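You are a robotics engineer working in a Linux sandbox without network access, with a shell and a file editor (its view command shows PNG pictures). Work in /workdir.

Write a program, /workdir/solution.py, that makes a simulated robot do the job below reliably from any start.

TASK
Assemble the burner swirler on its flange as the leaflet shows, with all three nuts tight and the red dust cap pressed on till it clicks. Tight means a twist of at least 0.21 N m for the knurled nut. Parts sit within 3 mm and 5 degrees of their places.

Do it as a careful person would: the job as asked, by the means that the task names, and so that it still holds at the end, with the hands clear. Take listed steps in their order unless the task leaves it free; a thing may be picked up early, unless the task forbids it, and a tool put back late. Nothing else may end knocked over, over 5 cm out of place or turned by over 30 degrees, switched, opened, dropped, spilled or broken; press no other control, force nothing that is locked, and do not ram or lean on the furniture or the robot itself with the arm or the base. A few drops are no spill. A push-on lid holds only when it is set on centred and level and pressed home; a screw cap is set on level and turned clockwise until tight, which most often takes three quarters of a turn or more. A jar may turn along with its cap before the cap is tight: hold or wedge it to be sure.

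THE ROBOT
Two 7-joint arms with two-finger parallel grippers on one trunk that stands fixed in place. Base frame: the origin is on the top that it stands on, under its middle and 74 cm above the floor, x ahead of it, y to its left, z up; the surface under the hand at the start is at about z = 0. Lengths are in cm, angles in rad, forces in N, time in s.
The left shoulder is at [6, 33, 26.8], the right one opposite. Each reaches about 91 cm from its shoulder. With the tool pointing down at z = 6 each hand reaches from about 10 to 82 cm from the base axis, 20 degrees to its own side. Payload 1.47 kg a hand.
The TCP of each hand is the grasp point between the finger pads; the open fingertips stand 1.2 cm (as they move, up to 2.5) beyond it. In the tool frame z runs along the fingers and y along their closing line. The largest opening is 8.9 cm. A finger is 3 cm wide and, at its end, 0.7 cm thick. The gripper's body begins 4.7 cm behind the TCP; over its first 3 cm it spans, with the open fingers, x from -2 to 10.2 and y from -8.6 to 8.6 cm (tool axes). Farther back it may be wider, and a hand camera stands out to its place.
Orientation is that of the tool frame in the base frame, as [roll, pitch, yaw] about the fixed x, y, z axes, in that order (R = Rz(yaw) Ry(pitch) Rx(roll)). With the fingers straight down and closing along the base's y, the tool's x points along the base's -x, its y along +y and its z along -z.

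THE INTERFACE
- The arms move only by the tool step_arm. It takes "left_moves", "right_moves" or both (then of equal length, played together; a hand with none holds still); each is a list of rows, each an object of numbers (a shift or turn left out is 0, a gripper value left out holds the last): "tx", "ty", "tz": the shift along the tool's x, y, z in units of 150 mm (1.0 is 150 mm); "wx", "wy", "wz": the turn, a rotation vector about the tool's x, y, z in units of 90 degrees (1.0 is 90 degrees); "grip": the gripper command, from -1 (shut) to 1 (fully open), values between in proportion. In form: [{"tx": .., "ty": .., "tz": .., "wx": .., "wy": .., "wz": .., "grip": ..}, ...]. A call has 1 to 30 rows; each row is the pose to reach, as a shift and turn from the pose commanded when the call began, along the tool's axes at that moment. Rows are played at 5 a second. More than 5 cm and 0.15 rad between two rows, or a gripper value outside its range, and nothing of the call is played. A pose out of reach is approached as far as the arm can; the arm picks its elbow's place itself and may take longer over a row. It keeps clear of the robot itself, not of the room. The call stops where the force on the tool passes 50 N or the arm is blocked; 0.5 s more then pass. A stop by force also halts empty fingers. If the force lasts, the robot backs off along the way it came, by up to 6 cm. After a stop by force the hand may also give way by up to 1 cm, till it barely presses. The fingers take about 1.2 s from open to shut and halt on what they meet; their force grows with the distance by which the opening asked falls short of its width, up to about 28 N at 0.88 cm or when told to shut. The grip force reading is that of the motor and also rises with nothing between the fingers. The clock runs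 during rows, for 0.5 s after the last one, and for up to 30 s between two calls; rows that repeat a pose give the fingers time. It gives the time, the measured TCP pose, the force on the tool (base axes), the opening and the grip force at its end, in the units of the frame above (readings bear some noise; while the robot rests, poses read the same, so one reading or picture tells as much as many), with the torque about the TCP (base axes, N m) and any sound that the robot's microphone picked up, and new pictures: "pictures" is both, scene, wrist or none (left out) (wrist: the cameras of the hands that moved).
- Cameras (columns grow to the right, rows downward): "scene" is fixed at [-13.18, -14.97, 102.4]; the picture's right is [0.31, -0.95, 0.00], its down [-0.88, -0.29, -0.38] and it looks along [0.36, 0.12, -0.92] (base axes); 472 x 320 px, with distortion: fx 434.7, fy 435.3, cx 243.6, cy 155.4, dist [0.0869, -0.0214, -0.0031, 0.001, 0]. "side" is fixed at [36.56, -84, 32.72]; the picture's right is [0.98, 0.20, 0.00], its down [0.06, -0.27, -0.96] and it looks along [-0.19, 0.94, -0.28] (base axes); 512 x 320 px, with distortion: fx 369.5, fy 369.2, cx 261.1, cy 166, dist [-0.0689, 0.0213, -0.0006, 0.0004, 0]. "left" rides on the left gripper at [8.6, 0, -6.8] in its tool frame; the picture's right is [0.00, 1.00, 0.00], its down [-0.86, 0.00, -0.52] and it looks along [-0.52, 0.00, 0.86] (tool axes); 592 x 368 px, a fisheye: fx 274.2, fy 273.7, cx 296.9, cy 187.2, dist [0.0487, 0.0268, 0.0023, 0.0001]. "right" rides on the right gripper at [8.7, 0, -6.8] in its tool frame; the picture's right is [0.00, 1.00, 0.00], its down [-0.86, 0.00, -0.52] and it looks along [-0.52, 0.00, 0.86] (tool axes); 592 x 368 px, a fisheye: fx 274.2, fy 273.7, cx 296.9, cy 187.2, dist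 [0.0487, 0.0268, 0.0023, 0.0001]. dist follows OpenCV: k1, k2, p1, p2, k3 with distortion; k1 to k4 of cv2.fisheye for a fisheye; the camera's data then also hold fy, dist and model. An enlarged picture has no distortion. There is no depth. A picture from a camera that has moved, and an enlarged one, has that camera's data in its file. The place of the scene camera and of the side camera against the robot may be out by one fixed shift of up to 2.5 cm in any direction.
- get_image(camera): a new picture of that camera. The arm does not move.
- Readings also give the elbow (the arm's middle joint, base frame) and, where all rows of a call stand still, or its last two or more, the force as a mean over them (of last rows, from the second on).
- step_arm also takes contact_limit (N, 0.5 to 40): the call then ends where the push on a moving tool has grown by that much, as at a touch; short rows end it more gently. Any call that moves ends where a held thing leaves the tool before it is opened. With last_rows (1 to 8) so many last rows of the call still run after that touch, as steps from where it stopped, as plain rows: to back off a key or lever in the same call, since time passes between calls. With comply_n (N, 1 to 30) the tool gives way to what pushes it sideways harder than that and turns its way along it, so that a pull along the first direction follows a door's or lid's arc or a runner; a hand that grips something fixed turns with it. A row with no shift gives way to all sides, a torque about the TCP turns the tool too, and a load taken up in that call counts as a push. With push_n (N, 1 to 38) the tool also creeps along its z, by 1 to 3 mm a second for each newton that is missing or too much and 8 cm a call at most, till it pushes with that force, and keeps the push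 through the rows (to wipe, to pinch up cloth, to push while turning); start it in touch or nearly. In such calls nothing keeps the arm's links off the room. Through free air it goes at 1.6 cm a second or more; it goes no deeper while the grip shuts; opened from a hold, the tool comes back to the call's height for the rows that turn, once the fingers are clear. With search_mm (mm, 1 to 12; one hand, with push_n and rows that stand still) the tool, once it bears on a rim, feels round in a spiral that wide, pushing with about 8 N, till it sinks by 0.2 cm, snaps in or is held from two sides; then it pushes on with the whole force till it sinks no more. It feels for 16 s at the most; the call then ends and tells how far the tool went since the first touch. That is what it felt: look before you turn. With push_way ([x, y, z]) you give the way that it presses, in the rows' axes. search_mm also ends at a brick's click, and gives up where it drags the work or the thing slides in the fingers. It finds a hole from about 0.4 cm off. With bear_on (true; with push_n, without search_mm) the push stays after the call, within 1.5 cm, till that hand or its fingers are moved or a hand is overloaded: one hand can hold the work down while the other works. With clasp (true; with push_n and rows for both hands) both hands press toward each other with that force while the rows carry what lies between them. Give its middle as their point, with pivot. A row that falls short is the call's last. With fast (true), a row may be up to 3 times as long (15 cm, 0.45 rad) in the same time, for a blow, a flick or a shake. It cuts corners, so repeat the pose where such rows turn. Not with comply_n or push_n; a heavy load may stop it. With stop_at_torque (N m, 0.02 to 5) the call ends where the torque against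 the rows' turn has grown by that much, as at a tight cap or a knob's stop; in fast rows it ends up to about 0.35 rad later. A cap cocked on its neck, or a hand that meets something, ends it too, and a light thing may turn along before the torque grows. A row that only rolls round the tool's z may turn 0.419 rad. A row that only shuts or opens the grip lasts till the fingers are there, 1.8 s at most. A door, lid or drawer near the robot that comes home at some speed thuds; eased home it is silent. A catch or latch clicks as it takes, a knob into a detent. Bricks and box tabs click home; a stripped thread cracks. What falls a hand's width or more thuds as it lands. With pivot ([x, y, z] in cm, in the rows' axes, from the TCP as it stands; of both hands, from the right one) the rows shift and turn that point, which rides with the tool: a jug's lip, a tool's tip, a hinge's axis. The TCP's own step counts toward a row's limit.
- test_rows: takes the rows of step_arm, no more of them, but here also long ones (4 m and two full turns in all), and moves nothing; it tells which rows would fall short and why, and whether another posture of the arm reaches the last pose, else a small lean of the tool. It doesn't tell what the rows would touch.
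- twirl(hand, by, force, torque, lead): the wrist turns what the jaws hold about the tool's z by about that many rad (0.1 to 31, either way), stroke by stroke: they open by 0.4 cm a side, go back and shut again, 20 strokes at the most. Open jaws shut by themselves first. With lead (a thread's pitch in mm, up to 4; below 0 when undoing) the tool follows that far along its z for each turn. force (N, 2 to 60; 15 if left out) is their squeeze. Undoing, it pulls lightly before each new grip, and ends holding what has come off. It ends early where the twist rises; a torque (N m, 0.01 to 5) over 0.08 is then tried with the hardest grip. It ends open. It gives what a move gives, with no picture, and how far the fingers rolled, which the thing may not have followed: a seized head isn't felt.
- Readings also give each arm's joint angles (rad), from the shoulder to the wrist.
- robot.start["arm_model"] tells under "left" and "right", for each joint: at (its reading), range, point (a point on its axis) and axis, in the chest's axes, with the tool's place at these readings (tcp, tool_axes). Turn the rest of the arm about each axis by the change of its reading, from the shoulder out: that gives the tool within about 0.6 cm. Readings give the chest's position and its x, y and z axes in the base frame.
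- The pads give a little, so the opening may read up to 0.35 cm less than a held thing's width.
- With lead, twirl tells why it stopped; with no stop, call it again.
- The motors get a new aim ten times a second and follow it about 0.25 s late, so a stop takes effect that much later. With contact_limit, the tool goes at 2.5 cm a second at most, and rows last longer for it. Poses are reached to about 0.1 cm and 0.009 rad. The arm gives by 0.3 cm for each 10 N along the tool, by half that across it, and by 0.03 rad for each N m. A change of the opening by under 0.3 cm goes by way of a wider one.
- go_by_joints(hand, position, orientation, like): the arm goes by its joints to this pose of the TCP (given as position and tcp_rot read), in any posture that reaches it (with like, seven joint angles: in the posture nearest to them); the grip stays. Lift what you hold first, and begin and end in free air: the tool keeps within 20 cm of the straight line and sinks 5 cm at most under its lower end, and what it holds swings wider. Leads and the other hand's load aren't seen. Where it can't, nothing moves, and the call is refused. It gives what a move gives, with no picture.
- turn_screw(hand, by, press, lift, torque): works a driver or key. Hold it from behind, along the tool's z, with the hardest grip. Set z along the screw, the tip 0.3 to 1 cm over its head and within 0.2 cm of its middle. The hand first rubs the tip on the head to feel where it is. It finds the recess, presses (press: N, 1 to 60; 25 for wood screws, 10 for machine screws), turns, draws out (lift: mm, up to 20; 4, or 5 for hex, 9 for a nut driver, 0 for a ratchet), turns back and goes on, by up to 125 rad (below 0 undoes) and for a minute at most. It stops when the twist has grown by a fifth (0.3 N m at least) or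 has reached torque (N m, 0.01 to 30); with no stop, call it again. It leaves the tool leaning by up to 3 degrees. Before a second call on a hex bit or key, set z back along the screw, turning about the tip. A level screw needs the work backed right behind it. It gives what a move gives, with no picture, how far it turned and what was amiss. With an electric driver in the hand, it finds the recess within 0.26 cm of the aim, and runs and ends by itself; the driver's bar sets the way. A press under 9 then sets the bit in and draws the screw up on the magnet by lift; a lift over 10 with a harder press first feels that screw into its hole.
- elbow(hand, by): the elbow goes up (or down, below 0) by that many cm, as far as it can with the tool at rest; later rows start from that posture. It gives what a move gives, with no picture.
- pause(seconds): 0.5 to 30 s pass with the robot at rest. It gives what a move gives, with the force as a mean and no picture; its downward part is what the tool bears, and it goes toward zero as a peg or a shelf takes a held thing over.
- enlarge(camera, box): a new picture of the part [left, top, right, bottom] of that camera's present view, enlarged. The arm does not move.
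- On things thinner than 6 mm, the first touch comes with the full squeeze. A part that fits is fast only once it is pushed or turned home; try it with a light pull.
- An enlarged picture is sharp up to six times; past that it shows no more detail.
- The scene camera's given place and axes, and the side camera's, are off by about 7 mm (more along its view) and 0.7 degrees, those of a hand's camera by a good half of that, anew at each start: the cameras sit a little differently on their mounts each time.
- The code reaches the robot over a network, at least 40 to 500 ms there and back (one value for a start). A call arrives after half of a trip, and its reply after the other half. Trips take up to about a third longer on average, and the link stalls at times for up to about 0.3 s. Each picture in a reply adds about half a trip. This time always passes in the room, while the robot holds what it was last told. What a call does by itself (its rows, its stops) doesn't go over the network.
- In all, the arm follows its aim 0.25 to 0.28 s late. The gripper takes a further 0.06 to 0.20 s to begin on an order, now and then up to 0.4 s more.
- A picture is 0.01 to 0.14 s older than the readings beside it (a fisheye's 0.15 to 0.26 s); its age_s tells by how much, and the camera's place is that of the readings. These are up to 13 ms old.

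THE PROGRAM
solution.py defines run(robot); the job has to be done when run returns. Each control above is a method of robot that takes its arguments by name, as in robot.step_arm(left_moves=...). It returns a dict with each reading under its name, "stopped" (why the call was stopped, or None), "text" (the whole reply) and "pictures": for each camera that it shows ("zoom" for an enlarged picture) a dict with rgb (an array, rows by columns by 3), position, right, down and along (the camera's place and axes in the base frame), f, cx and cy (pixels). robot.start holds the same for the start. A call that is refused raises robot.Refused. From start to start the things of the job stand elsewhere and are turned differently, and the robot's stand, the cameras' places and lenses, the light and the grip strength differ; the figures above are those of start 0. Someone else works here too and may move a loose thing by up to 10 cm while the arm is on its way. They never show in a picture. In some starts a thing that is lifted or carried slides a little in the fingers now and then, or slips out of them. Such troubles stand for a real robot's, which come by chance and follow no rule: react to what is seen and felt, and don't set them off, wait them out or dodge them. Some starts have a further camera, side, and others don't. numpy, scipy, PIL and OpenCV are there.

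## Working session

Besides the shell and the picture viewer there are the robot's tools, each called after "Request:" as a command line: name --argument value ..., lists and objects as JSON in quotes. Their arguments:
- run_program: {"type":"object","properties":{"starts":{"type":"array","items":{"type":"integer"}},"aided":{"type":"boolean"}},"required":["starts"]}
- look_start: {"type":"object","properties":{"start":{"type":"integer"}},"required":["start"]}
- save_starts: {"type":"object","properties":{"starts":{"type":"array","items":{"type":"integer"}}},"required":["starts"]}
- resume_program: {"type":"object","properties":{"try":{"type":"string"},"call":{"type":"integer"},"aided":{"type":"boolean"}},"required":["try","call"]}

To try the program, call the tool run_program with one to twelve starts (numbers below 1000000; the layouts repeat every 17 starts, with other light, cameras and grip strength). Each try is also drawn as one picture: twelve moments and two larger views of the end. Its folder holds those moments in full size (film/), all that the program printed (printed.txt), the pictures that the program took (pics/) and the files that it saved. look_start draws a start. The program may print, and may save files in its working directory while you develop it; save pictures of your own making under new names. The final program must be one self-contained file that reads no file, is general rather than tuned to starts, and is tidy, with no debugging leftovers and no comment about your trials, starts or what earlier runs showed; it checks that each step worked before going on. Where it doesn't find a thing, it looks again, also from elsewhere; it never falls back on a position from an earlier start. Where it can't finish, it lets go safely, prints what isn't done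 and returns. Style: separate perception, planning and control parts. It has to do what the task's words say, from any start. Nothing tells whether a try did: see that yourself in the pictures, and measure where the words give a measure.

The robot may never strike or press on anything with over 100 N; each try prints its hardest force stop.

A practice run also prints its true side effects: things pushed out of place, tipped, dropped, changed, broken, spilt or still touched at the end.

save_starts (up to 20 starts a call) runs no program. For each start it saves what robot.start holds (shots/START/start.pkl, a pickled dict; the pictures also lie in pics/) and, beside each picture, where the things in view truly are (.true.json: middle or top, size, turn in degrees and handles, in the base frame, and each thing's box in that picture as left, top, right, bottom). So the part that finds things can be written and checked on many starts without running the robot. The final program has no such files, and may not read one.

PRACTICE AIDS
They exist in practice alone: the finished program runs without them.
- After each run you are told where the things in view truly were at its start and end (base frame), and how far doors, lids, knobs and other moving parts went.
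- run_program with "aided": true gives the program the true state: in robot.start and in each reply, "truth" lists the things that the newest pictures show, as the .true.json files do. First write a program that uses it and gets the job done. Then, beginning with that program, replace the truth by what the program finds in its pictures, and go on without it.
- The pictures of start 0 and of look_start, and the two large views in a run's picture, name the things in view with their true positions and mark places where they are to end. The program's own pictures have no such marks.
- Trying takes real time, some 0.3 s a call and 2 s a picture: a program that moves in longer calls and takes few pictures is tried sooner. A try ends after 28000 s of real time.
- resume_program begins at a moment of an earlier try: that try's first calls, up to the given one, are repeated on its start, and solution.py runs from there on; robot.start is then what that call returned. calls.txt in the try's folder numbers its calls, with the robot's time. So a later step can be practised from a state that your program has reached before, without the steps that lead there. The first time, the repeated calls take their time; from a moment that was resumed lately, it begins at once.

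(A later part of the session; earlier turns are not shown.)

Request:
run_program --starts '[34,36,40,50,35,37,39,41,42,44,45,47]' --aided true

```text
start 34: the program ran to its end; ended at 1582 s after 1063 calls; force stops 0; side effects: none; picture: runs/030_start34/film.png
truly, at the start (base frame, cm): burner flange middle [18.9, 6.2, 3.5], turned 82.0 degrees; swirl vane middle [22.5, 35.7, 3.2], turned 0.0 degrees; swirl vane middle [22.5, 32.1, 3.2], turned 0.0 degrees; swirl vane middle [22.5, 28.5, 3.2], turned 0.0 degrees; swirl vane middle [22.5, 24.9, 3.2], turned 0.0 degrees; swirl vane middle [22.5, 21.3, 3.2], turned 0.0 degrees; swirl vane middle [17.1, 33.9, 3.2], turned 0.0 degrees; swirl vane middle [17.1, 30.3, 3.2], turned 0.0 degrees; swirl vane middle [17.1, 26.7, 3.2], turned 0.0 degrees; swirl vane middle [17.1, 23.1, 3.2], turned 0.0 degrees; hub cone middle [30.0, 27.7, 1.6], turned -17.0 degrees; fuel nozzle middle [15.9, 49.0, 1.6], turned -150.0 degrees; outlet cover middle [23.0, -16.9, 2.0], turned -88.0 degrees; copper seal ring middle [1.7, 23.7, 0.5], turned -18.0 degrees; knurled nut middle [1.6, -18.8, 0.8], turned 71.0 degrees; knurled nut middle [15.0, -31.4, 0.8], turned 96.0 degrees
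truly, at the end (base frame, cm): burner flange middle [18.9, 6.2, 3.5], turned 82.0 degrees; swirl vane middle [23.7, 8.3, 3.0], turned -117.0 degrees; swirl vane middle [21.8, 1.9, 3.0], turned -16.0 degrees; swirl vane middle [17.8, 11.3, 3.0], turned 144.0 degrees; swirl vane middle [18.4, 1.0, 3.0], turned -57.0 degrees; swirl vane middle [21.2, 10.9, 3.0], turned 103.0 degrees; swirl vane middle [14.7, 9.3, 3.0], turned 3.0 degrees; swirl vane middle [15.1, 2.6, 3.0], turned 83.0 degrees; swirl vane middle [13.8, 5.9, 3.0], turned 43.0 degrees; swirl vane middle [23.9, 4.7, 3.0], turned 23.0 degrees; hub cone middle [18.9, 6.3, 2.6], turned -114.0 degrees; fuel nozzle middle [18.9, 6.2, 4.6], turned 92.0 degrees; outlet cover middle [19.6, 7.0, 6.9], turned -37.0 degrees; copper seal ring middle [18.9, 6.2, 5.9], turned 178.0 degrees; knurled nut middle [22.0, -1.2, 6.4], turned 74.0 degrees; knurled nut middle [11.0, 7.3, 6.4], turned 175.0 degrees
Trying again: the nut is gone from the fingers or its place.
Trying again: the dust cap is gone from the fingers or its place.
calls 1063 real 1537

start 36: the program ran to its end; ended at 1958 s after 1255 calls; force stops 0; side effects: none; picture: runs/030_start36/film.png
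truly, at the start (base frame, cm): burner flange middle [31.0, 19.7, 3.5], turned 177.0 degrees; swirl vane middle [25.8, 49.0, 3.2], turned 17.0 degrees; swirl vane middle [26.8, 45.5, 3.2], turned 17.0 degrees; swirl vane middle [27.9, 42.1, 3.2], turned 17.0 degrees; swirl vane middle [28.9, 38.6, 3.2], turned 17.0 degrees; swirl vane middle [30.0, 35.2, 3.2], turned 17.0 degrees; swirl vane middle [21.1, 45.7, 3.2], turned 17.0 degrees; swirl vane middle [22.2, 42.2, 3.2], turned 17.0 degrees; swirl vane middle [23.2, 38.8, 3.2], turned 17.0 degrees; swirl vane middle [24.3, 35.4, 3.2], turned 17.0 degrees; hub cone middle [4.7, 45.3, 1.6], turned 145.0 degrees; fuel nozzle middle [20.6, 77.4, 1.6], turned 156.0 degrees; outlet cover middle [22.5, -1.5, 2.0], turned -12.0 degrees; copper seal ring middle [31.0, 62.3, 0.5], turned -150.0 degrees; knurled nut middle [9.8, 24.9, 0.8], turned -155.0 degrees; knurled nut middle [41.3, 4.3, 0.8], turned 57.0 degrees
truly, at the end (base frame, cm): burner flange middle [31.0, 19.7, 3.5], turned 177.0 degrees; swirl vane middle [34.9, 16.2, 3.0], turned -2.0 degrees; swirl vane middle [31.7, 14.6, 3.0], turned -41.0 degrees; swirl vane middle [28.3, 15.3, 3.0], turned 99.0 degrees; swirl vane middle [35.1, 22.9, 3.0], turned -101.0 degrees; swirl vane middle [36.2, 19.5, 3.0], turned 38.0 degrees; swirl vane middle [32.1, 24.8, 3.0], turned -62.0 degrees; swirl vane middle [26.2, 21.6, 3.0], turned 18.0 degrees; swirl vane middle [26.1, 18.1, 3.0], turned 58.0 degrees; swirl vane middle [28.6, 24.3, 3.0], turned -22.0 degrees; hub cone middle [31.0, 19.7, 2.6], turned -22.0 degrees; fuel nozzle middle [31.0, 19.6, 4.6], turned 167.0 degrees; outlet cover middle [30.0, 20.2, 6.9], turned 57.0 degrees; copper seal ring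 middle [31.0, 19.7, 5.9], turned 142.0 degrees; knurled nut middle [24.3, 24.0, 6.4], turned -140.0 degrees; knurled nut middle [30.6, 11.7, 6.4], turned 29.0 degrees
Trying again: the flange is not where it was.
Trying again: the flange is not where it was.
Trying again: the flange is not where it was.
Trying again: the flange is not where it was.
Trying again: the flange is not where it was.
Trying again: the flange is not where it was.
Trying again: the flange is not where it was.
Trying again: the copper ring does not show clearly in the fingers.
Trying again: the flange is not where it was.
Trying again: the flange is not where it was.
Trying again: the flange is not where it was.
Trying again: the flange is not where it was.
Trying again: the copper ring does not show clearly in the fingers.
calls 1255 real 1796

start 40: the program ran to its end; ended at 1724 s after 1072 calls; force stops 0; side effects: none; picture: runs/030_start40/film.png
truly, at the start (base frame, cm): burner flange middle [36.8, 17.0, 3.5], turned -136.0 degrees; swirl vane middle [55.1, 40.4, 3.2], turned -53.0 degrees; swirl vane middle [52.3, 38.2, 3.2], turned -53.0 degrees; swirl vane middle [49.4, 36.0, 3.2], turned -53.0 degrees; swirl vane middle [46.5, 33.8, 3.2], turned -53.0 degrees; swirl vane middle [43.7, 31.6, 3.2], turned -53.0 degrees; swirl vane middle [50.4, 43.6, 3.2], turned -53.0 degrees; swirl vane middle [47.5, 41.4, 3.2], turned -53.0 degrees; swirl vane middle [44.7, 39.2, 3.2], turned -53.0 degrees; swirl vane middle [41.8, 37.0, 3.2], turned -53.0 degrees; hub cone middle [71.2, 30.3, 1.6], turned -66.0 degrees; fuel nozzle middle [54.0, 53.7, 1.6], turned -18.0 degrees; outlet cover middle [23.0, -3.3, 2.0], turned 132.0 degrees; copper seal ring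 middle [57.4, 31.1, 0.5], turned 57.0 degrees; knurled nut middle [-7.3, -4.0, 0.8], turned -77.0 degrees; knurled nut middle [17.0, -26.2, 0.8], turned 110.0 degrees
truly, at the end (base frame, cm): burner flange middle [36.8, 16.9, 3.5], turned -137.0 degrees; swirl vane middle [34.5, 12.3, 3.0], turned -75.0 degrees; swirl vane middle [32.0, 14.9, 3.0], turned -116.0 degrees; swirl vane middle [31.8, 18.4, 3.0], turned -157.0 degrees; swirl vane middle [40.9, 13.9, 3.0], turned -177.0 degrees; swirl vane middle [40.5, 20.6, 3.0], turned -96.0 degrees; swirl vane middle [37.2, 22.1, 3.0], turned -56.0 degrees; swirl vane middle [38.0, 11.9, 3.0], turned -36.0 degrees; swirl vane middle [41.9, 17.4, 3.0], turned -136.0 degrees; swirl vane middle [33.8, 21.3, 3.0], turned -15.0 degrees; hub cone middle [36.8, 16.9, 2.6], turned 142.0 degrees; fuel nozzle middle [36.8, 16.9, 4.6], turned -101.0 degrees; outlet cover middle [35.6, 16.7, 6.9], turned 103.0 degrees; copper seal ring middle [36.7, 17.0, 5.9], turned 18.0 degrees; knurled nut middle [42.2, 11.1, 6.4], turned 172.0 degrees; knurled nut middle [39.1, 24.6, 6.4], turned 51.0 degrees
Trying again: the flange is not where it was.
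Trying again: the nut does not bear the twist that is asked for.
Trying again: the flange is not where it was.
Trying again: the flange is not where it was.
calls 1071 real 1617

start 50: the program ran to its end; ended at 1837 s after 1114 calls; force stops 0; side effects: none; picture: runs/030_start50/film.png
truly, at the start (base frame, cm): burner flange middle [25.3, 10.5, 3.5], turned -129.0 degrees; swirl vane middle [48.2, 30.5, 3.2], turned -45.0 degrees; swirl vane middle [45.7, 28.0, 3.2], turned -45.0 degrees; swirl vane middle [43.1, 25.5, 3.2], turned -45.0 degrees; swirl vane middle [40.6, 22.9, 3.2], turned -45.0 degrees; swirl vane middle [38.0, 20.4, 3.2], turned -45.0 degrees; swirl vane middle [43.1, 33.1, 3.2], turned -45.0 degrees; swirl vane middle [40.6, 30.5, 3.2], turned -45.0 degrees; swirl vane middle [38.0, 28.0, 3.2], turned -45.0 degrees; swirl vane middle [35.5, 25.5, 3.2], turned -45.0 degrees; hub cone middle [44.6, 13.4, 1.6], turned -75.0 degrees; fuel nozzle middle [23.0, 29.6, 1.6], turned -157.0 degrees; outlet cover middle [14.4, -15.3, 2.0], turned -23.0 degrees; copper seal ring middle [51.4, 51.8, 0.5], turned -130.0 degrees; knurled nut middle [-8.3, 3.1, 0.8], turned -93.0 degrees; knurled nut middle [-5.3, -14.9, 0.8], turned 5.0 degrees
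truly, at the end (base frame, cm): burner flange middle [25.3, 10.5, 3.5], turned -129.0 degrees; swirl vane middle [20.9, 7.7, 3.0], turned -109.0 degrees; swirl vane middle [27.3, 5.7, 3.0], turned -28.0 degrees; swirl vane middle [29.9, 8.1, 3.0], turned 13.0 degrees; swirl vane middle [21.8, 14.4, 3.0], turned -9.0 degrees; swirl vane middle [28.5, 14.6, 3.0], turned -88.0 degrees; swirl vane middle [30.4, 11.6, 3.0], turned -127.0 degrees; swirl vane middle [23.7, 5.6, 3.0], turned -67.0 degrees; swirl vane middle [20.2, 11.2, 3.0], turned 32.0 degrees; swirl vane middle [25.1, 15.7, 3.0], turned -48.0 degrees; hub cone middle [25.3, 10.6, 2.6], turned 61.0 degrees; fuel nozzle middle [25.3, 10.6, 4.6], turned -165.0 degrees; outlet cover middle [25.5, 11.6, 6.9], turned -8.0 degrees; copper seal ring middle [25.4, 10.4, 5.9], turned 104.0 degrees; knurled nut middle [17.9, 7.6, 6.4], turned -141.0 degrees; knurled nut middle [31.5, 5.5, 6.4], turned 78.0 degrees
Trying again: the vane does not sit in its place.
Trying again: the hub cone is gone from the fingers or its place.
Trying again: the nut is gone from the fingers or its place.
calls 1113 real 1681

start 35: the program ran to its end; ended at 1413 s after 893 calls; force stops 0; side effects: none; picture: runs/030_start35/film.png
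truly, at the start (base frame, cm): burner flange middle [36.1, 14.5, 3.5], turned -133.0 degrees; swirl vane middle [61.5, 38.1, 3.2], turned -36.0 degrees; swirl vane middle [59.4, 35.2, 3.2], turned -36.0 degrees; swirl vane middle [57.3, 32.3, 3.2], turned -36.0 degrees; swirl vane middle [55.1, 29.4, 3.2], turned -36.0 degrees; swirl vane middle [53.0, 26.5, 3.2], turned -36.0 degrees; swirl vane middle [56.1, 39.8, 3.2], turned -36.0 degrees; swirl vane middle [54.0, 36.9, 3.2], turned -36.0 degrees; swirl vane middle [51.8, 34.0, 3.2], turned -36.0 degrees; swirl vane middle [49.7, 31.1, 3.2], turned -36.0 degrees; hub cone middle [49.0, 48.4, 1.6], turned 81.0 degrees; fuel nozzle middle [43.2, 25.9, 1.6], turned -67.0 degrees; outlet cover middle [22.4, -1.3, 2.0], turned 138.0 degrees; copper seal ring middle [67.9, 55.8, 0.5], turned 32.0 degrees; knurled nut middle [5.7, -9.9, 0.8], turned 157.0 degrees; knurled nut middle [17.0, 22.4, 0.8], turned -113.0 degrees
truly, at the end (base frame, cm): burner flange middle [36.1, 14.6, 3.5], turned -133.0 degrees; swirl vane middle [32.9, 18.7, 3.0], turned -12.0 degrees; swirl vane middle [37.6, 9.6, 3.0], turned -33.0 degrees; swirl vane middle [39.6, 18.4, 3.0], turned -93.0 degrees; swirl vane middle [36.3, 19.7, 3.0], turned -52.0 degrees; swirl vane middle [41.2, 15.3, 3.0], turned 47.0 degrees; swirl vane middle [34.0, 9.8, 3.0], turned -73.0 degrees; swirl vane middle [31.4, 12.2, 3.0], turned -113.0 degrees; swirl vane middle [40.4, 11.7, 3.0], turned -173.0 degrees; swirl vane middle [31.0, 15.7, 3.0], turned -153.0 degrees; hub cone middle [36.0, 14.5, 2.6], turned 67.0 degrees; fuel nozzle middle [36.1, 14.5, 4.6], turned -34.0 degrees; outlet cover middle [34.9, 14.3, 6.9], turned 106.0 degrees; copper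 seal ring middle [35.9, 14.6, 5.9], turned 60.0 degrees; knurled nut middle [37.9, 22.3, 6.4], turned -151.0 degrees; knurled nut middle [41.9, 9.0, 6.4], turned -179.0 degrees
Trying again: the flange is not where it was.
calls 893 real 1387

start 37: the program ran to its end; ended at 1060 s after 614 calls; force stops 0; side effects: none; picture: runs/030_start37/film.png
truly, at the start (base frame, cm): burner flange middle [30.4, 15.8, 3.5], turned -82.0 degrees; swirl vane middle [30.1, 46.2, 3.2], turned 32.0 degrees; swirl vane middle [32.0, 43.2, 3.2], turned 32.0 degrees; swirl vane middle [33.9, 40.1, 3.2], turned 32.0 degrees; swirl vane middle [35.8, 37.1, 3.2], turned 32.0 degrees; swirl vane middle [37.7, 34.0, 3.2], turned 32.0 degrees; swirl vane middle [26.4, 41.8, 3.2], turned 32.0 degrees; swirl vane middle [28.3, 38.8, 3.2], turned 32.0 degrees; swirl vane middle [30.3, 35.7, 3.2], turned 32.0 degrees; swirl vane middle [32.2, 32.7, 3.2], turned 32.0 degrees; hub cone middle [37.3, 59.5, 1.6], turned -9.0 degrees; fuel nozzle middle [16.7, 28.9, 1.6], turned -170.0 degrees; outlet cover middle [43.5, -9.9, 2.0], turned 178.0 degrees; copper seal ring middle [14.1, 47.5, 0.5], turned 52.0 degrees; knurled nut middle [31.4, 1.5, 0.8], turned -165.0 degrees; knurled nut middle [50.0, -31.8, 0.8], turned -119.0 degrees
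truly, at the end (base frame, cm): burner flange middle [30.5, 15.8, 3.5], turned -82.0 degrees; swirl vane middle [35.4, 17.4, 3.0], turned 58.0 degrees; swirl vane middle [29.4, 10.7, 3.0], turned -61.0 degrees; swirl vane middle [33.0, 11.3, 3.0], turned -22.0 degrees; swirl vane middle [35.2, 14.2, 3.0], turned 19.0 degrees; swirl vane middle [29.7, 20.9, 3.0], turned -42.0 degrees; swirl vane middle [26.4, 41.8, 3.2], turned 32.0 degrees; swirl vane middle [26.4, 12.5, 3.0], turned 78.0 degrees; swirl vane middle [33.1, 20.3, 3.0], turned -82.0 degrees; swirl vane middle [26.6, 19.2, 3.0], turned -1.0 degrees; hub cone middle [37.3, 59.5, 1.6], turned -9.0 degrees; fuel nozzle middle [16.7, 28.9, 1.6], turned -170.0 degrees; outlet cover middle [43.5, -9.9, 2.0], turned 178.0 degrees; copper seal ring middle [14.1, 47.5, 0.5], turned 52.0 degrees; knurled nut middle [31.4, 1.5, 0.8], turned -165.0 degrees; knurled nut middle [50.0, -31.8, 0.8], turned -119.0 degrees
Trying again: the vane holder is not where it was.
Trying again: the vane holder is not where it was.
Trying again: the vane holder is not where it was.
Trying again: the vane holder is not where it was.
Trying again: the vane holder is not where it was.
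Trying again: the vane holder is not where it was.
Trying again: the vane holder is not where it was.
Trying again: the vane holder is not where it was.
Trying again: the vane holder is not where it was.
Trying again: the vane holder is not where it was.
Trying again: the vane holder is not where it was.
Trying again: the vane holder is not where it was.
Trying again: the vane holder is not where it was.
Trying again: the vane holder is not where it was.
Not done: a vane could not be fitted (the vane holder is not where it was). Still to be fitted: vane, hub cone, nozzle, cover, nut, copper ring, dust cap.
calls 614 real 1023

start 39: the program ran to its end; ended at 1458 s after 930 calls; force stops 0; side effects: none; picture: runs/030_start39/film.png
truly, at the start (base frame, cm): burner flange middle [31.2, 15.2, 3.5], turned 88.0 degrees; swirl vane middle [21.8, 49.1, 3.2], turned 25.0 degrees; swirl vane middle [23.3, 45.8, 3.2], turned 25.0 degrees; swirl vane middle [24.8, 42.5, 3.2], turned 25.0 degrees; swirl vane middle [26.3, 39.2, 3.2], turned 25.0 degrees; swirl vane middle [27.8, 36.0, 3.2], turned 25.0 degrees; swirl vane middle [17.6, 45.2, 3.2], turned 25.0 degrees; swirl vane middle [19.2, 41.9, 3.2], turned 25.0 degrees; swirl vane middle [20.7, 38.6, 3.2], turned 25.0 degrees; swirl vane middle [22.2, 35.3, 3.2], turned 25.0 degrees; hub cone middle [23.3, 60.0, 1.6], turned 63.0 degrees; fuel nozzle middle [44.1, 37.7, 1.6], turned -162.0 degrees; outlet cover middle [45.9, -10.0, 2.0], turned 59.0 degrees; copper seal ring middle [44.2, 55.7, 0.5], turned -173.0 degrees; knurled nut middle [21.8, -3.1, 0.8], turned 127.0 degrees; knurled nut middle [30.1, -34.8, 0.8], turned 23.0 degrees
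truly, at the end (base frame, cm): burner flange middle [31.2, 15.2, 3.5], turned 88.0 degrees; swirl vane middle [31.1, 10.0, 3.0], turned -50.0 degrees; swirl vane middle [27.8, 11.3, 3.0], turned -91.0 degrees; swirl vane middle [33.0, 20.1, 3.0], turned -70.0 degrees; swirl vane middle [36.3, 14.2, 3.0], turned -151.0 degrees; swirl vane middle [35.7, 17.7, 3.0], turned 69.0 degrees; swirl vane middle [29.5, 20.1, 3.0], turned -31.0 degrees; swirl vane middle [34.4, 11.2, 3.0], turned 169.0 degrees; swirl vane middle [26.0, 14.4, 3.0], turned 49.0 degrees; swirl vane middle [26.7, 17.9, 3.0], turned 8.0 degrees; hub cone middle [31.1, 15.2, 2.6], turned -29.0 degrees; fuel nozzle middle [31.1, 15.2, 4.6], turned 147.0 degrees; outlet cover middle [31.7, 14.2, 6.9], turned -151.0 degrees; copper seal ring middle [31.1, 15.2, 5.9], turned -128.0 degrees; knurled nut middle [34.9, 8.2, 6.4], turned 173.0 degrees; knurled nut middle [23.2, 15.5, 6.4], turned 87.0 degrees
Trying again: the cover does not show clearly in the fingers.
Trying again: the nut is not where it was.
calls 930 real 1462

start 41: the program ran to its end; ended at 1351 s after 906 calls; force stops 0; side effects: none; picture: runs/030_start41/film.png
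truly, at the start (base frame, cm): burner flange middle [24.9, 17.0, 3.5], turned -94.0 degrees; swirl vane middle [22.5, 45.7, 3.2], turned 0.0 degrees; swirl vane middle [22.5, 42.1, 3.2], turned 0.0 degrees; swirl vane middle [22.5, 38.5, 3.2], turned 0.0 degrees; swirl vane middle [22.5, 34.9, 3.2], turned 0.0 degrees; swirl vane middle [22.5, 31.3, 3.2], turned 0.0 degrees; swirl vane middle [17.1, 43.9, 3.2], turned 0.0 degrees; swirl vane middle [17.1, 40.3, 3.2], turned 0.0 degrees; swirl vane middle [17.1, 36.7, 3.2], turned 0.0 degrees; swirl vane middle [17.1, 33.1, 3.2], turned 0.0 degrees; hub cone middle [27.0, 55.0, 1.6], turned 29.0 degrees; fuel nozzle middle [29.3, 63.6, 1.6], turned 154.0 degrees; outlet cover middle [22.4, -9.5, 2.0], turned 171.0 degrees; copper seal ring middle [19.4, 53.2, 0.5], turned 22.0 degrees; knurled nut middle [14.9, -26.9, 0.8], turned 1.0 degrees; knurled nut middle [9.4, -19.7, 0.8], turned -82.0 degrees
truly, at the end (base frame, cm): burner flange middle [24.9, 17.1, 3.5], turned -94.0 degrees; swirl vane middle [26.4, 12.1, 3.0], turned -34.0 degrees; swirl vane middle [22.8, 12.3, 3.0], turned -74.0 degrees; swirl vane middle [30.0, 17.7, 3.0], turned 46.0 degrees; swirl vane middle [25.2, 22.3, 3.0], turned -54.0 degrees; swirl vane middle [29.2, 14.2, 3.0], turned 6.0 degrees; swirl vane middle [28.4, 20.8, 3.0], turned -93.0 degrees; swirl vane middle [21.8, 21.2, 3.0], turned -14.0 degrees; swirl vane middle [19.8, 18.3, 3.0], turned 27.0 degrees; swirl vane middle [20.2, 14.7, 3.0], turned 66.0 degrees; hub cone middle [24.8, 17.0, 2.6], turned 154.0 degrees; fuel nozzle middle [24.8, 17.0, 4.6], turned 75.0 degrees; outlet cover middle [24.3, 16.3, 6.9], turned 146.0 degrees; copper seal ring middle [24.9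, 17.2, 5.9], turned -149.0 degrees; knurled nut middle [21.4, 24.3, 6.4], turned -61.0 degrees; knurled nut middle [20.4, 10.5, 6.4], turned 134.0 degrees
Trying again: the flange is not where it was.
calls 906 real 1400

start 42: the program ran to its end; ended at 1560 s after 996 calls; force stops 0; side effects: none; picture: runs/030_start42/film.png
truly, at the start (base frame, cm): burner flange middle [38.4, 13.5, 3.5], turned -45.0 degrees; swirl vane middle [58.0, 32.4, 3.2], turned -75.0 degrees; swirl vane middle [54.5, 31.5, 3.2], turned -75.0 degrees; swirl vane middle [51.1, 30.6, 3.2], turned -75.0 degrees; swirl vane middle [47.6, 29.7, 3.2], turned -75.0 degrees; swirl vane middle [44.1, 28.7, 3.2], turned -75.0 degrees; swirl vane middle [54.9, 37.2, 3.2], turned -75.0 degrees; swirl vane middle [51.4, 36.3, 3.2], turned -75.0 degrees; swirl vane middle [47.9, 35.3, 3.2], turned -75.0 degrees; swirl vane middle [44.5, 34.4, 3.2], turned -75.0 degrees; hub cone middle [53.7, 60.8, 1.6], turned -127.0 degrees; fuel nozzle middle [33.0, 26.9, 1.6], turned -11.0 degrees; outlet cover middle [23.1, -3.1, 2.0], turned -158.0 degrees; copper seal ring middle [38.6, 49.9, 0.5], turned 149.0 degrees; knurled nut middle [-1.2, 14.7, 0.8], turned -53.0 degrees; knurled nut middle [14.0, 24.7, 0.8], turned 139.0 degrees
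truly, at the end (base frame, cm): burner flange middle [38.1, 13.9, 3.5], turned -46.0 degrees; swirl vane middle [41.0, 18.2, 3.0], turned -85.0 degrees; swirl vane middle [33.9, 11.0, 3.0], turned 76.0 degrees; swirl vane middle [37.4, 19.0, 3.0], turned -45.0 degrees; swirl vane middle [40.3, 9.2, 3.0], turned -24.0 degrees; swirl vane middle [36.7, 8.9, 3.0], turned -65.0 degrees; swirl vane middle [34.4, 17.6, 3.0], turned 175.0 degrees; swirl vane middle [33.0, 14.1, 3.0], turned -145.0 degrees; swirl vane middle [42.8, 11.8, 3.0], turned -165.0 degrees; swirl vane middle [43.1, 15.3, 3.0], turned -125.0 degrees; hub cone middle [38.1, 13.9, 2.6], turned -98.0 degrees; fuel nozzle middle [38.2, 13.9, 4.6], turned -4.0 degrees; outlet cover middle [37.1, 14.2, 6.9], turned 74.0 degrees; copper seal ring middle [38.1, 13.9, 5.9], turned -105.0 degrees; knurled nut middle [40.1, 6.2, 6.4], turned -150.0 degrees; knurled nut middle [43.8, 19.5, 6.4], turned 50.0 degrees
Trying again: the cover is not where it was.
Trying again: the flange is not where it was.
Trying again: the flange is not where it was.
Trying again: the copper ring does not show clearly in the fingers.
Trying again: the right arm was stopped: stopped (right hand): the arm was blocked (arm near the robot's body); the commanded pose is now the measured one.
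calls 996 real 1542

start 44: the program ran to its end; ended at 1552 s after 951 calls; force stops 0; side effects: none; picture: runs/030_start44/film.png
truly, at the start (base frame, cm): burner flange middle [37.1, 15.8, 3.5], turned 49.0 degrees; swirl vane middle [63.5, 29.5, 3.2], turned -60.0 degrees; swirl vane middle [60.4, 27.7, 3.2], turned -60.0 degrees; swirl vane middle [57.3, 25.9, 3.2], turned -60.0 degrees; swirl vane middle [54.1, 24.1, 3.2], turned -60.0 degrees; swirl vane middle [51.0, 22.3, 3.2], turned -60.0 degrees; swirl vane middle [59.2, 33.3, 3.2], turned -60.0 degrees; swirl vane middle [56.1, 31.5, 3.2], turned -60.0 degrees; swirl vane middle [53.0, 29.7, 3.2], turned -60.0 degrees; swirl vane middle [49.9, 27.9, 3.2], turned -60.0 degrees; hub cone middle [37.0, 41.7, 1.6], turned 51.0 degrees; fuel nozzle middle [68.4, 36.9, 1.6], turned 112.0 degrees; outlet cover middle [20.7, 2.0, 2.0], turned -134.0 degrees; copper seal ring middle [61.9, 48.6, 0.5], turned -126.0 degrees; knurled nut middle [7.6, -15.4, 0.8], turned -36.0 degrees; knurled nut middle [15.3, -14.0, 0.8], turned 84.0 degrees
truly, at the end (base frame, cm): burner flange middle [37.0, 15.7, 3.5], turned 48.0 degrees; swirl vane middle [41.6, 18.2, 3.0], turned -112.0 degrees; swirl vane middle [37.0, 10.6, 3.0], turned -51.0 degrees; swirl vane middle [31.9, 14.9, 3.0], turned -131.0 degrees; swirl vane middle [38.9, 20.6, 3.0], turned -72.0 degrees; swirl vane middle [32.6, 18.4, 3.0], turned -172.0 degrees; swirl vane middle [40.3, 11.7, 3.0], turned 168.0 degrees; swirl vane middle [35.3, 20.7, 3.0], turned -32.0 degrees; swirl vane middle [33.6, 11.8, 3.0], turned 88.0 degrees; swirl vane middle [42.1, 14.7, 3.0], turned -152.0 degrees; hub cone middle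 [37.1, 15.7, 2.6], turned 59.0 degrees; fuel nozzle middle [37.1, 15.7, 4.6], turned 69.0 degrees; outlet cover middle [38.1, 16.0, 6.9], turned -72.0 degrees; copper seal ring middle [37.0, 15.7, 5.9], turned -155.0 degrees; knurled nut middle [31.1, 21.1, 6.4], turned -54.0 degrees; knurled nut middle [35.4, 7.9, 6.4], turned 50.0 degrees
Trying again: the copper ring is gone from the fingers or its place.
calls 951 real 1495

start 45: the program ran to its end; ended at 1458 s after 941 calls; force stops 0; side effects: none; picture: runs/030_start45/film.png
truly, at the start (base frame, cm): burner flange middle [34.2, 16.8, 3.5], turned -135.0 degrees; swirl vane middle [59.8, 38.3, 3.2], turned -64.0 degrees; swirl vane middle [56.6, 36.8, 3.2], turned -64.0 degrees; swirl vane middle [53.4, 35.2, 3.2], turned -64.0 degrees; swirl vane middle [50.1, 33.6, 3.2], turned -64.0 degrees; swirl vane middle [46.9, 32.1, 3.2], turned -64.0 degrees; swirl vane middle [55.9, 42.4, 3.2], turned -64.0 degrees; swirl vane middle [52.6, 40.8, 3.2], turned -64.0 degrees; swirl vane middle [49.4, 39.3, 3.2], turned -64.0 degrees; swirl vane middle [46.2, 37.7, 3.2], turned -64.0 degrees; hub cone middle [45.0, 48.1, 1.6], turned -128.0 degrees; fuel nozzle middle [28.3, 33.5, 1.6], turned 157.0 degrees; outlet cover middle [21.1, -1.6, 2.0], turned -149.0 degrees; copper seal ring middle [67.1, 61.6, 0.5], turned -145.0 degrees; knurled nut middle [10.7, -12.2, 0.8], turned 102.0 degrees; knurled nut middle [-3.7, -15.9, 0.8], turned 166.0 degrees
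truly, at the end (base frame, cm): burner flange middle [34.1, 16.7, 3.5], turned -135.0 degrees; swirl vane middle [32.0, 12.0, 3.0], turned -74.0 degrees; swirl vane middle [39.3, 17.2, 3.0], turned -134.0 degrees; swirl vane middle [38.4, 13.8, 3.0], turned -174.0 degrees; swirl vane middle [29.0, 18.0, 3.0], turned -154.0 degrees; swirl vane middle [35.5, 11.7, 3.0], turned -34.0 degrees; swirl vane middle [29.4, 14.4, 3.0], turned -113.0 degrees; swirl vane middle [34.5, 21.9, 3.0], turned -54.0 degrees; swirl vane middle [31.0, 21.0, 3.0], turned 166.0 degrees; hub cone middle [34.1, 16.7, 2.6], turned 160.0 degrees; fuel nozzle middle [34.1, 16.7, 4.6], turned 172.0 degrees; outlet cover middle [34.8, 15.9, 6.9], turned -135.0 degrees; copper seal ring middle [34.1, 16.7, 5.9], turned -62.0 degrees; knurled nut middle [36.2, 24.5, 6.4], turned 152.0 degrees; knurled nut middle [26.4, 14.7, 6.4], turned 177.0 degrees; knurled nut middle [39.8, 11.1, 6.4], turned 120.0 degrees
Trying again: the nut is not where it was.
calls 941 real 1458

start 47: the program ran to its end; ended at 1691 s after 1001 calls; force stops 0; side effects: none; picture: runs/030_start47/film.png
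truly, at the start (base frame, cm): burner flange middle [35.2, 16.1, 3.5], turned -133.0 degrees; swirl vane middle [50.6, 40.4, 3.2], turned -50.0 degrees; swirl vane middle [47.8, 38.1, 3.2], turned -50.0 degrees; swirl vane middle [45.1, 35.8, 3.2], turned -50.0 degrees; swirl vane middle [42.3, 33.5, 3.2], turned -50.0 degrees; swirl vane middle [39.6, 31.1, 3.2], turned -50.0 degrees; swirl vane middle [45.7, 43.4, 3.2], turned -50.0 degrees; swirl vane middle [42.9, 41.1, 3.2], turned -50.0 degrees; swirl vane middle [40.2, 38.8, 3.2], turned -50.0 degrees; swirl vane middle [37.4, 36.4, 3.2], turned -50.0 degrees; hub cone middle [63.2, 23.8, 1.6], turned -4.0 degrees; fuel nozzle middle [50.5, 53.7, 1.6], turned 90.0 degrees; outlet cover middle [21.8, -1.2, 2.0], turned 44.0 degrees; copper seal ring middle [74.1, 27.5, 0.5], turned -81.0 degrees; knurled nut middle [9.8, -12.1, 0.8], turned 21.0 degrees; knurled nut middle [13.3, -15.9, 0.8], turned 116.0 degrees
truly, at the end (base frame, cm): burner flange middle [35.2, 16.1, 3.5], turned -133.0 degrees; swirl vane middle [30.6, 13.7, 3.0], turned -112.0 degrees; swirl vane middle [39.5, 13.3, 3.0], turned -172.0 degrees; swirl vane middle [36.7, 11.1, 3.0], turned -32.0 degrees; swirl vane middle [32.0, 20.3, 3.0], turned -12.0 degrees; swirl vane middle [33.5, 11.4, 3.0], turned -72.0 degrees; swirl vane middle [40.3, 16.8, 3.0], turned -132.0 degrees; swirl vane middle [30.1, 17.2, 3.0], turned -152.0 degrees; swirl vane middle [35.4, 21.3, 3.0], turned -52.0 degrees; swirl vane middle [38.7, 19.9, 3.0], turned -92.0 degrees; hub cone middle [35.2, 16.2, 2.6], turned 54.0 degrees; fuel nozzle middle [35.2, 16.2, 4.6], turned 76.0 degrees; outlet cover middle [34.1, 15.7, 6.9], turned 107.0 degrees;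 copper seal ring middle [35.2, 16.0, 5.9], turned -28.0 degrees; knurled nut middle [37.0, 23.9, 6.4], turned 76.0 degrees; knurled nut middle [27.5, 13.8, 6.4], turned 112.0 degrees
Trying again: the hub cone is not where it was.
calls 1001 real 1577
```

```bash
cd /workdir; cat dev/show.py; grep -h "see #" runs/030_start37/trace.txt | grep -n "come_down" | awk '{print $1,$2,$4,$5,$6,$7,$8,$9,$10,$11,$12}' | head -30; grep -n "FAILED" runs/030_start37/trace.txt | head -3
```

```text
exec(open('/workdir/dev/lib.py').read())
# show.py RUN  START:INDEX ... : sheet of views with their fits
run=int(sys.argv[1]); ims=[]; D={}
for a in sys.argv[2:]:
    s,i=map(int,a.split(':')); d=D.setdefault(s,None) or trace(run,s); D[s]=d; v=view_of(d,i); im=np.ascontiguousarray(v.rgb.astype(np.uint8))
    for by,T0,T,q in v.e['fits']:
        if by=='anyhow': sh=KINDS[T0].shape
        elif by=='sight_load' and v.load: sh=v.load.kind.shape
        else:
            c=[t for t in v.things if np.allclose(t.T,T0)]
            if not c: continue
            sh=c[0].shape()
        im=draw(v,apply(T,Outline(v,sh,T).points),im,(255,0,255) if by=='sight_load' else (0,255,0),im.shape[1]/400)
    im=cv2.resize(im,(300,300) if im.shape[0]==im.shape[1] else (482,300),interpolation=cv2.INTER_AREA); cv2.putText(im,a,(2,14),0,.5,(255,255,0),1); ims.append(im)
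rows=[]; cur=[]
for im in ims:
    if sum(i.shape[1] for i in cur)+im.shape[1]>1500: rows.append(np.hstack(cur)); cur=[]
    cur.append(im)
rows.append(np.hstack(cur)); sheet(rows,1)
4: 204.6 #27 sight/come_down q=0.65 d=[0.03 0.02 0. ] yaw -0.001
5: 209.1 #28 sight/come_down q=0.94 d=[0.01 0.02 0. ] yaw 0.000
12: 250.1 #33 sight/come_down q=0.59 d=[-0.03 -0.01 0. ] yaw 0.003
13: 254.6 #34 sight/come_down q=0.94 d=[-0.01 -0.02 0. ] yaw 0.000
20: 310.3 #39 sight/come_down q=0.58 d=[ 0.02 -0.02 0. ] yaw
21: 314.6 #40 sight/come_down q=0.92 d=[-0.04 0. 0. ] yaw 0.000
28: 369.7 #45 sight/come_down q=0.68 d=[0. 0.05 0. ] yaw -0.003
29: 373.9 #46 sight/come_down q=0.91 d=[-0.04 -0.06 0. ] yaw 0.000
36: 419.5 #51 sight/come_down q=0.62 d=[0.11 0.08 0. ] yaw 0.011
37: 423.8 #52 sight/come_down q=0.88 d=[-0.08 -0.08 0. ] yaw 0.000
44: 465.4 #57 sight/come_down q=0.61 d=[0.13 0.06 0. ] yaw -0.009
45: 469.7 #58 sight/come_down q=0.88 d=[-0.03 -0.07 0. ] yaw 0.000
52: 510.2 #63 sight/come_down q=0.59 d=[-0.03 0.05 0. ] yaw -0.001
53: 514.6 #64 sight/come_down q=0.99 d=[-0.03 0.02 0. ] yaw 0.000
60: 558.5 #69 sight/come_down q=0.48 d=[0.07 0.01 0. ] yaw 0.008
63: 584.5 #74 sight/come_down q=0.53 d=[-0.12 -0.01 0. ] yaw 0.006
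64: 588.8 #75 sight/come_down q=0.78 d=[0.01 0.08 0. ] yaw 0.000
71: 625.6 #80 sight/come_down q=0.52 d=[-0.06 -0.03 0. ] yaw 0.000
72: 629.8 #81 sight/come_down q=0.46 d=[0.35 0.24 0. ] yaw 0.000
75: 659.5 #86 sight/come_down q=0.39 d=[-0.09 -0.06 0. ] yaw 0.000
78: 690.4 #91 sight/come_down q=0.57 d=[-0.13 -0.22 0. ] yaw -0.002
79: 694.6 #92 sight/come_down q=0.41 d=[-0.01 -0.01 0. ] yaw 0.000
82: 721.1 #97 sight/come_down q=0.58 d=[-0.63 -0.54 0. ] yaw 0.003
83: 725.4 #98 sight/come_down q=0.20 d=[-0.44 -0.28 0. ] yaw 0.000
86: 756.2 #103 sight/come_down q=0.66 d=[0.11 0.02 0. ] yaw -0.001
87: 760.3 #104 sight/come_down q=0.50 d=[-0.26 -0.22 0. ] yaw 0.000
90: 789.4 #109 sight/come_down q=0.60 d=[-0.14 -0.14 0. ] yaw 0.000
91: 793.6 #110 sight/come_down q=0.42 d=[-0.13 -0.08 0. ] yaw 0.000
94: 819.1 #115 sight/come_down q=0.64 d=[-0.65 -0.42 0. ] yaw -0.003
95: 823.4 #116 sight/come_down q=0.19 d=[-0.34 -0.42 0. ] yaw 0.000
126: 558.5 FAILED-RAISED the vane holder is not where it was ['__init__', 'sight', 'come_down', 'take']
149: 629.8 FAILED-RAISED the vane holder is not where it was ['__init__', 'sight', 'come_down', 'take']
156: 659.5 FAILED-RAISED the vane holder is not where it was ['__init__', 'sight', 'come_down', 'take']
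```

```bash
cd /workdir; cat src/20_perception.py
```

```text
# ======================================================================
# Perception, close up: a thing's pose from its edges
# ======================================================================

class Camera:
    """A hand's camera: its lens, and its pose in the tool's frame."""

    def __init__(self, picture, tool):
        axes = np.stack([picture["right"], picture["down"], picture["along"]], 1)
        self.mount = inverse(tool) @ pose(picture["position"], Rotation.from_matrix(axes).as_matrix())
        self.lens = Lens(picture)
        self.blue = None    # how blue the table looks to it


class Lens:
    def __init__(self, picture):
        self.focal = np.array([picture["f"], picture.get("fy", picture["f"])], float)
        self.middle = np.array([picture["cx"], picture["cy"]], float)
        self.size = np.array(picture["rgb"].shape[1::-1])
        self.fisheye = picture["dist"] if picture.get("model") == "fisheye" else None

    def project(self, points):
        """The pixels of points in the camera's frame."""
        flat, depth = points[..., :2], points[..., 2:]
        if self.fisheye is None:
            return self.middle + self.focal * flat / np.maximum(depth, 1e-3)
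        angle = np.arctan2(np.linalg.norm(flat, axis=-1, keepdims=True), depth)
        bent = angle * np.polyval([*self.fisheye[::-1], 1], angle ** 2)
        return self.middle + self.focal * unit(flat) * bent

    def shows(self, points, border=3):
        pixels = self.project(points)
        return (((pixels > border) & (pixels < self.size - 1 - border)).all(-1)
                & (points[..., 2] > 0.37 * np.linalg.norm(points, axis=-1)))


class View:
    """A picture from a hand's camera, the state of that hand, and balls that cover the robot."""

    def __init__(self, picture, camera, tool, opening, robot=None):
        self.camera, self.tool, self.opening, self.robot = camera, tool, opening, robot
        self.lens = Lens(picture)
        self.rgb = np.asarray(picture["rgb"], np.float32)
        self.pixels_per_mrad = self.lens.focal[0] / 1000
        self.fingers = finger_shape(opening).at(tool)
        self.smoothed = {}

    def eye(self):
        return self.tool @ self.camera.mount

    def pixels(self, points):
        return self.lens.project(apply(inverse(self.eye()), points))

    def shows(self, points):
        return self.lens.shows(apply(inverse(self.eye()), points))

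    def tones(self, blur):
        """The picture smoothed by blur pixels, on a scale that does justice to dark things."""
        if blur not in self.smoothed:
            self.smoothed[blur] = np.sqrt(cv2.GaussianBlur(self.rgb, (0, 0), blur) + 8)
        return self.smoothed[blur]

    def grain(self, blur):
        """The direction of the picture's edges, doubled; of length 1 at a clear edge."""
        dy, dx = np.gradient(self.tones(blur) * float(blur), axis=(0, 1))
        xx, yy, xy = (dx * dx).sum(2), (dy * dy).sum(2), (dx * dy).sum(2)
        energy = np.sqrt(xx + yy) + 1e-6
        return np.dstack([xx - yy, 2 * xy]) / (energy * (energy + 0.25))[..., None]


def doubled(directions):
    """Directions in a picture with their angle doubled, so that opposite ones are the same."""
    x, y = directions[..., 0], directions[..., 1]
    return np.stack([x * x - y * y, 2 * x * y], -1)


def sample(image, pixels):
    flat = np.clip(pixels.reshape(-1, 2), -9, 9999).astype(np.float32)
    padded = np.vstack([flat, np.zeros((-len(flat) % 1024, 2), np.float32)]).reshape(-1, 1024, 2)
    values = cv2.remap(image, padded, None, cv2.INTER_LINEAR, borderMode=cv2.BORDER_REPLICATE)
    return values.reshape(-1, *image.shape[2:])[:len(flat)].reshape(pixels.shape[:-1] + image.shape[2:])


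class Outline:
    """The edges of a shape that a view shows when the shape is near the pose T."""

    def __init__(self, view, shape, T, screens=None, focus=None):
        """screens: solids that may hide it; focus: the point in its frame round which edges count most."""
        world, eye = shape.at(T), view.eye()[:3, 3]
        seen = np.abs((world.edges[:, 2] * unit(eye - world.points)).sum(1)) < PI / FACETS
        seen[seen] = view.shows(world.points[seen])
        seen[seen] = ~(world + view.fingers + (screens or Shape())).hides(world.points[seen], eye)
        self.view, self.points, self.tangents = view, shape.points[seen], shape.edges[seen, 1]
        self.weights = np.ones(len(self.points))
        if focus is not None:
            self.weights = 0.1 + 1 / (1 + (np.linalg.norm(self.points - focus, axis=1) / 3) ** 4)

    def project(self, to_camera):
        """Pixels and normals of the edge points, for one pose in the camera's frame or a stack of them."""
        R, p = np.swapaxes(to_camera[..., :3, :3], -1, -2), to_camera[..., None, :3, 3]
        pixels = self.view.lens.project(self.points @ R + p)
        along = unit(self.view.lens.project((self.points + 0.02 * self.tangents) @ R + p) - pixels)
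        return pixels, along[..., ::-1] * [-1, 1]

    def scores(self, poses, tolerance):
        """How well the picture's edges run along the outline at each of poses, give or take tolerance cm."""
        view = self.view
        to_camera = inverse(view.eye()) @ poses
        pixels_per_cm = view.lens.focal[0] / np.linalg.norm(to_camera[:, :3, 3].mean(0))
        grain = view.grain(round(max(0.7, 0.6 * tolerance * pixels_per_cm), 1))
        scores = []
        for chunk in np.array_split(to_camera, 1 + len(poses) // 400):
            pixels, normals = self.project(chunk)
            scores.append((sample(grain, pixels) * doubled(normals)).sum(-1) @ self.weights / (self.weights.sum() + 1e-9))
        return np.concatenate(scores)

    def edges(self, to_camera, reach):
        """The strongest edge within reach mrad of each point: its pixel, the normal, whether there is one."""
        pixels, normals = self.project(to_camera)
        reach = max(2.0, reach * self.view.pixels_per_mrad)
        steps = np.arange(-reach - 1, reach + 1.01, 0.5)
        tones = sample(self.view.tones(1.0), pixels[:, None] + normals[:, None] * steps[:, None])
        slope = np.linalg.norm(tones[:, 2:] - tones[:, :-2], axis=2)
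        before, here, after = slope[:, :-2], slope[:, 1:-1], slope[:, 2:]
        merit = np.sqrt(here) * (here >= before) * (here >= after) * np.exp(-0.8 * (steps[2:-2] / reach) ** 2)
        rows, best = np.arange(len(pixels)), merit.argmax(1)
        a, b, c = before[rows, best], here[rows, best], after[rows, best]
        offset = steps[2:-2][best] + 0.25 * (a - c) / np.minimum(a - 2 * b + c, -1e-6)
        return pixels + normals * offset[:, None], normals, (merit.max(1) > 0) & (b > 0.1)


def align(outlines, to_camera, spread, reaches, start=0.0):
    """The numbers x, each about 0 give or take its spread, that lay the outlines on their pictures' edges.

    to_camera(x, outline) is the outline's pose in its camera's frame.
    Returns x, and for each outline which of its points then lie on an edge."""
    spread = np.array(spread, float)
    x = np.zeros(len(spread)) + start
    weights = np.concatenate([outline.weights for outline in outlines])
    for reach in reaches:
        edges = [outline.edges(to_camera(x, outline), reach) for outline in outlines]
        found = np.concatenate([edge[2] for edge in edges])

        def misses(y):
            return np.concatenate([
                ((o.view.lens.project(apply(to_camera(y, o), o.points)) - pixels) * normals).sum(1) / o.view.pixels_per_mrad
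                for o, (pixels, normals, _) in zip(outlines, edges)])

        slopes = np.stack([misses(x + d) - misses(x) for d in np.diag(spread * 1e-3)], 1) * 1e3
        for _ in range(4):
            miss = misses(x)
            trust = 0.1 * weights * found / (1 + (miss / max(1.0, reach / 4)) ** 2)
            x -= spread * np.linalg.solve(slopes.T @ (trust[:, None] * slopes) + np.eye(len(x)),
                                          slopes.T @ (trust * miss) + x / spread)
    hits = np.split(found & (np.abs(misses(x)) < 3.5), np.cumsum([len(o.points) for o in outlines])[:-1])
    return x, hits


def span(reach, step):
    count = int(np.ceil(reach / step))
    return np.arange(-count, count + 1) * step


def locate(view, shape, T, reach, turn=0.0, screens=None, focus=None):
    """The pose of a shape, shifted level by reach cm and turned by turn rad at most from T; and the share of its edges seen."""
    size = np.linalg.norm(shape.points[:, :2], axis=1).max()
    turns = turn > 0
    while True:
        outline = Outline(view, shape, T, screens, focus)
        if len(outline.points) < 12:
            return T, 0.0
        if reach < 0.15:
            break
        step = min(0.3, max(0.08, reach / 6))
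        poses = np.array([slid(T, dx, dy, yaw) for dx in span(reach, step)
                          for dy in span(reach, step) for yaw in span(turn, 1.5 * step / size)])
        T = poses[outline.scores(poses, step).argmax()]
        reach, turn = 1.2 * step, min(turn, 1.8 * step / size)

    def placed(x):
        return slid(T, x[0], x[1], x[2] * turns)

    to_camera = inverse(view.eye())
    x, (hits,) = align([outline], lambda x, _: to_camera @ placed(x), (0.3, 0.3, 0.05), (12, 8, 5, 4))
    return placed(x), np.average(hits, weights=outline.weights)


def locate_freely(view, shape, T, heights, play, screens=None):
    """Like locate, for a part whose height may be off T's by anything within heights.

    It is expected to have shifted level by about play cm, and to have tipped by half as many rad."""
    across = view.tool[:3, 1]
    pivot = standing(*apply(T, shape.points).mean(0), np.arctan2(-across[0], across[1]))
    spread = np.array([play, play, 0.5, play / 2, play / 2, 0.02])

    def placed(x):
        return pivot @ twist(x) @ inverse(pivot) @ T

    grid = np.array([(dx, 0, dz, 0, pitch, 0) for dx in span(0.4, 0.1) for dz in np.arange(*heights, 0.1)
                     for pitch in span(0.3, 0.05)])
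    scores = Outline(view, shape, T, screens).scores(np.array([placed(x) for x in grid]), 0.1)
    merits = scores / max(scores.max(), 0.01) - 0.02 * np.linalg.norm(grid / spread, axis=1)
    to_camera, fits = inverse(view.eye()), []
    for start in (np.zeros(6), *grid[np.argsort(-merits)[:4]]):
        x, (hits,) = align([Outline(view, shape, placed(start), screens)], lambda x, _: to_camera @ placed(x),
                           spread, (12, 8, 5, 4), start)
        fits.append((hits.mean() - 0.03 * np.linalg.norm(x / spread), placed(x), hits.mean()))
    return max(fits, key=lambda fit: fit[0])[1:]


def calibrate(camera, views, kind, T, reach):
    """Corrects the camera's mount from views of one thing; returns that thing's pose and the share of edges seen."""
    shape, spread = kind.shape, np.array([0.5] * 3 + [0.01] * 3 + [1, 1, 0.05])
    T = max((locate(view, shape, T, reach, kind.period / 2) for view in views[:3]), key=lambda fit: fit[1])[0]

    def shown(view):
        """The pixels of the thing as one view shows it."""
        near, to_camera = locate(view, shape, T, 1.6 * reach, 0.04)[0], inverse(view.eye())
        x, _ = align([Outline(view, shape, near)], lambda x, _: to_camera @ near @ twist(x),
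                     [0.5, 0.5, 1, 0.01, 0.01, 0.03], (25, 16, 10, 7, 5))
        return view.pixels(apply(near @ twist(x), shape.points))

    def placed(x):
        return slid(T, *x[6:])

    def in_camera(x, view):
        return inverse(view.tool @ camera.mount @ twist(x[:6])) @ placed(x)

    def misses(x):
        return np.concatenate([x / spread] + [(view.lens.project(apply(in_camera(x, view), shape.points)) - pixels)[::10].ravel() / 4
                                              for view, pixels in zip(views, seen)])

    seen = [shown(view) for view in views]
    x = least_squares(misses, np.zeros(9), loss="cauchy", x_scale=spread).x
    x, hits = align([Outline(view, shape, placed(x)) for view in views], lambda x, outline: in_camera(x, outline.view),
                    spread, (16, 10, 7, 5, 4, 4), x)
    camera.mount = camera.mount @ twist(x[:6])
    return placed(x), np.concatenate(hits).mean()
```

```bash
cd /workdir; sed -n 20,60p dev/lib.py | grep -A12 "def trace" | head -30; python3 dev/show.py 30 37:27 37:28 37:69 37:80 37:81 37:86 37:92 37:97 37:98 37:104
```

```text
(no output)
```

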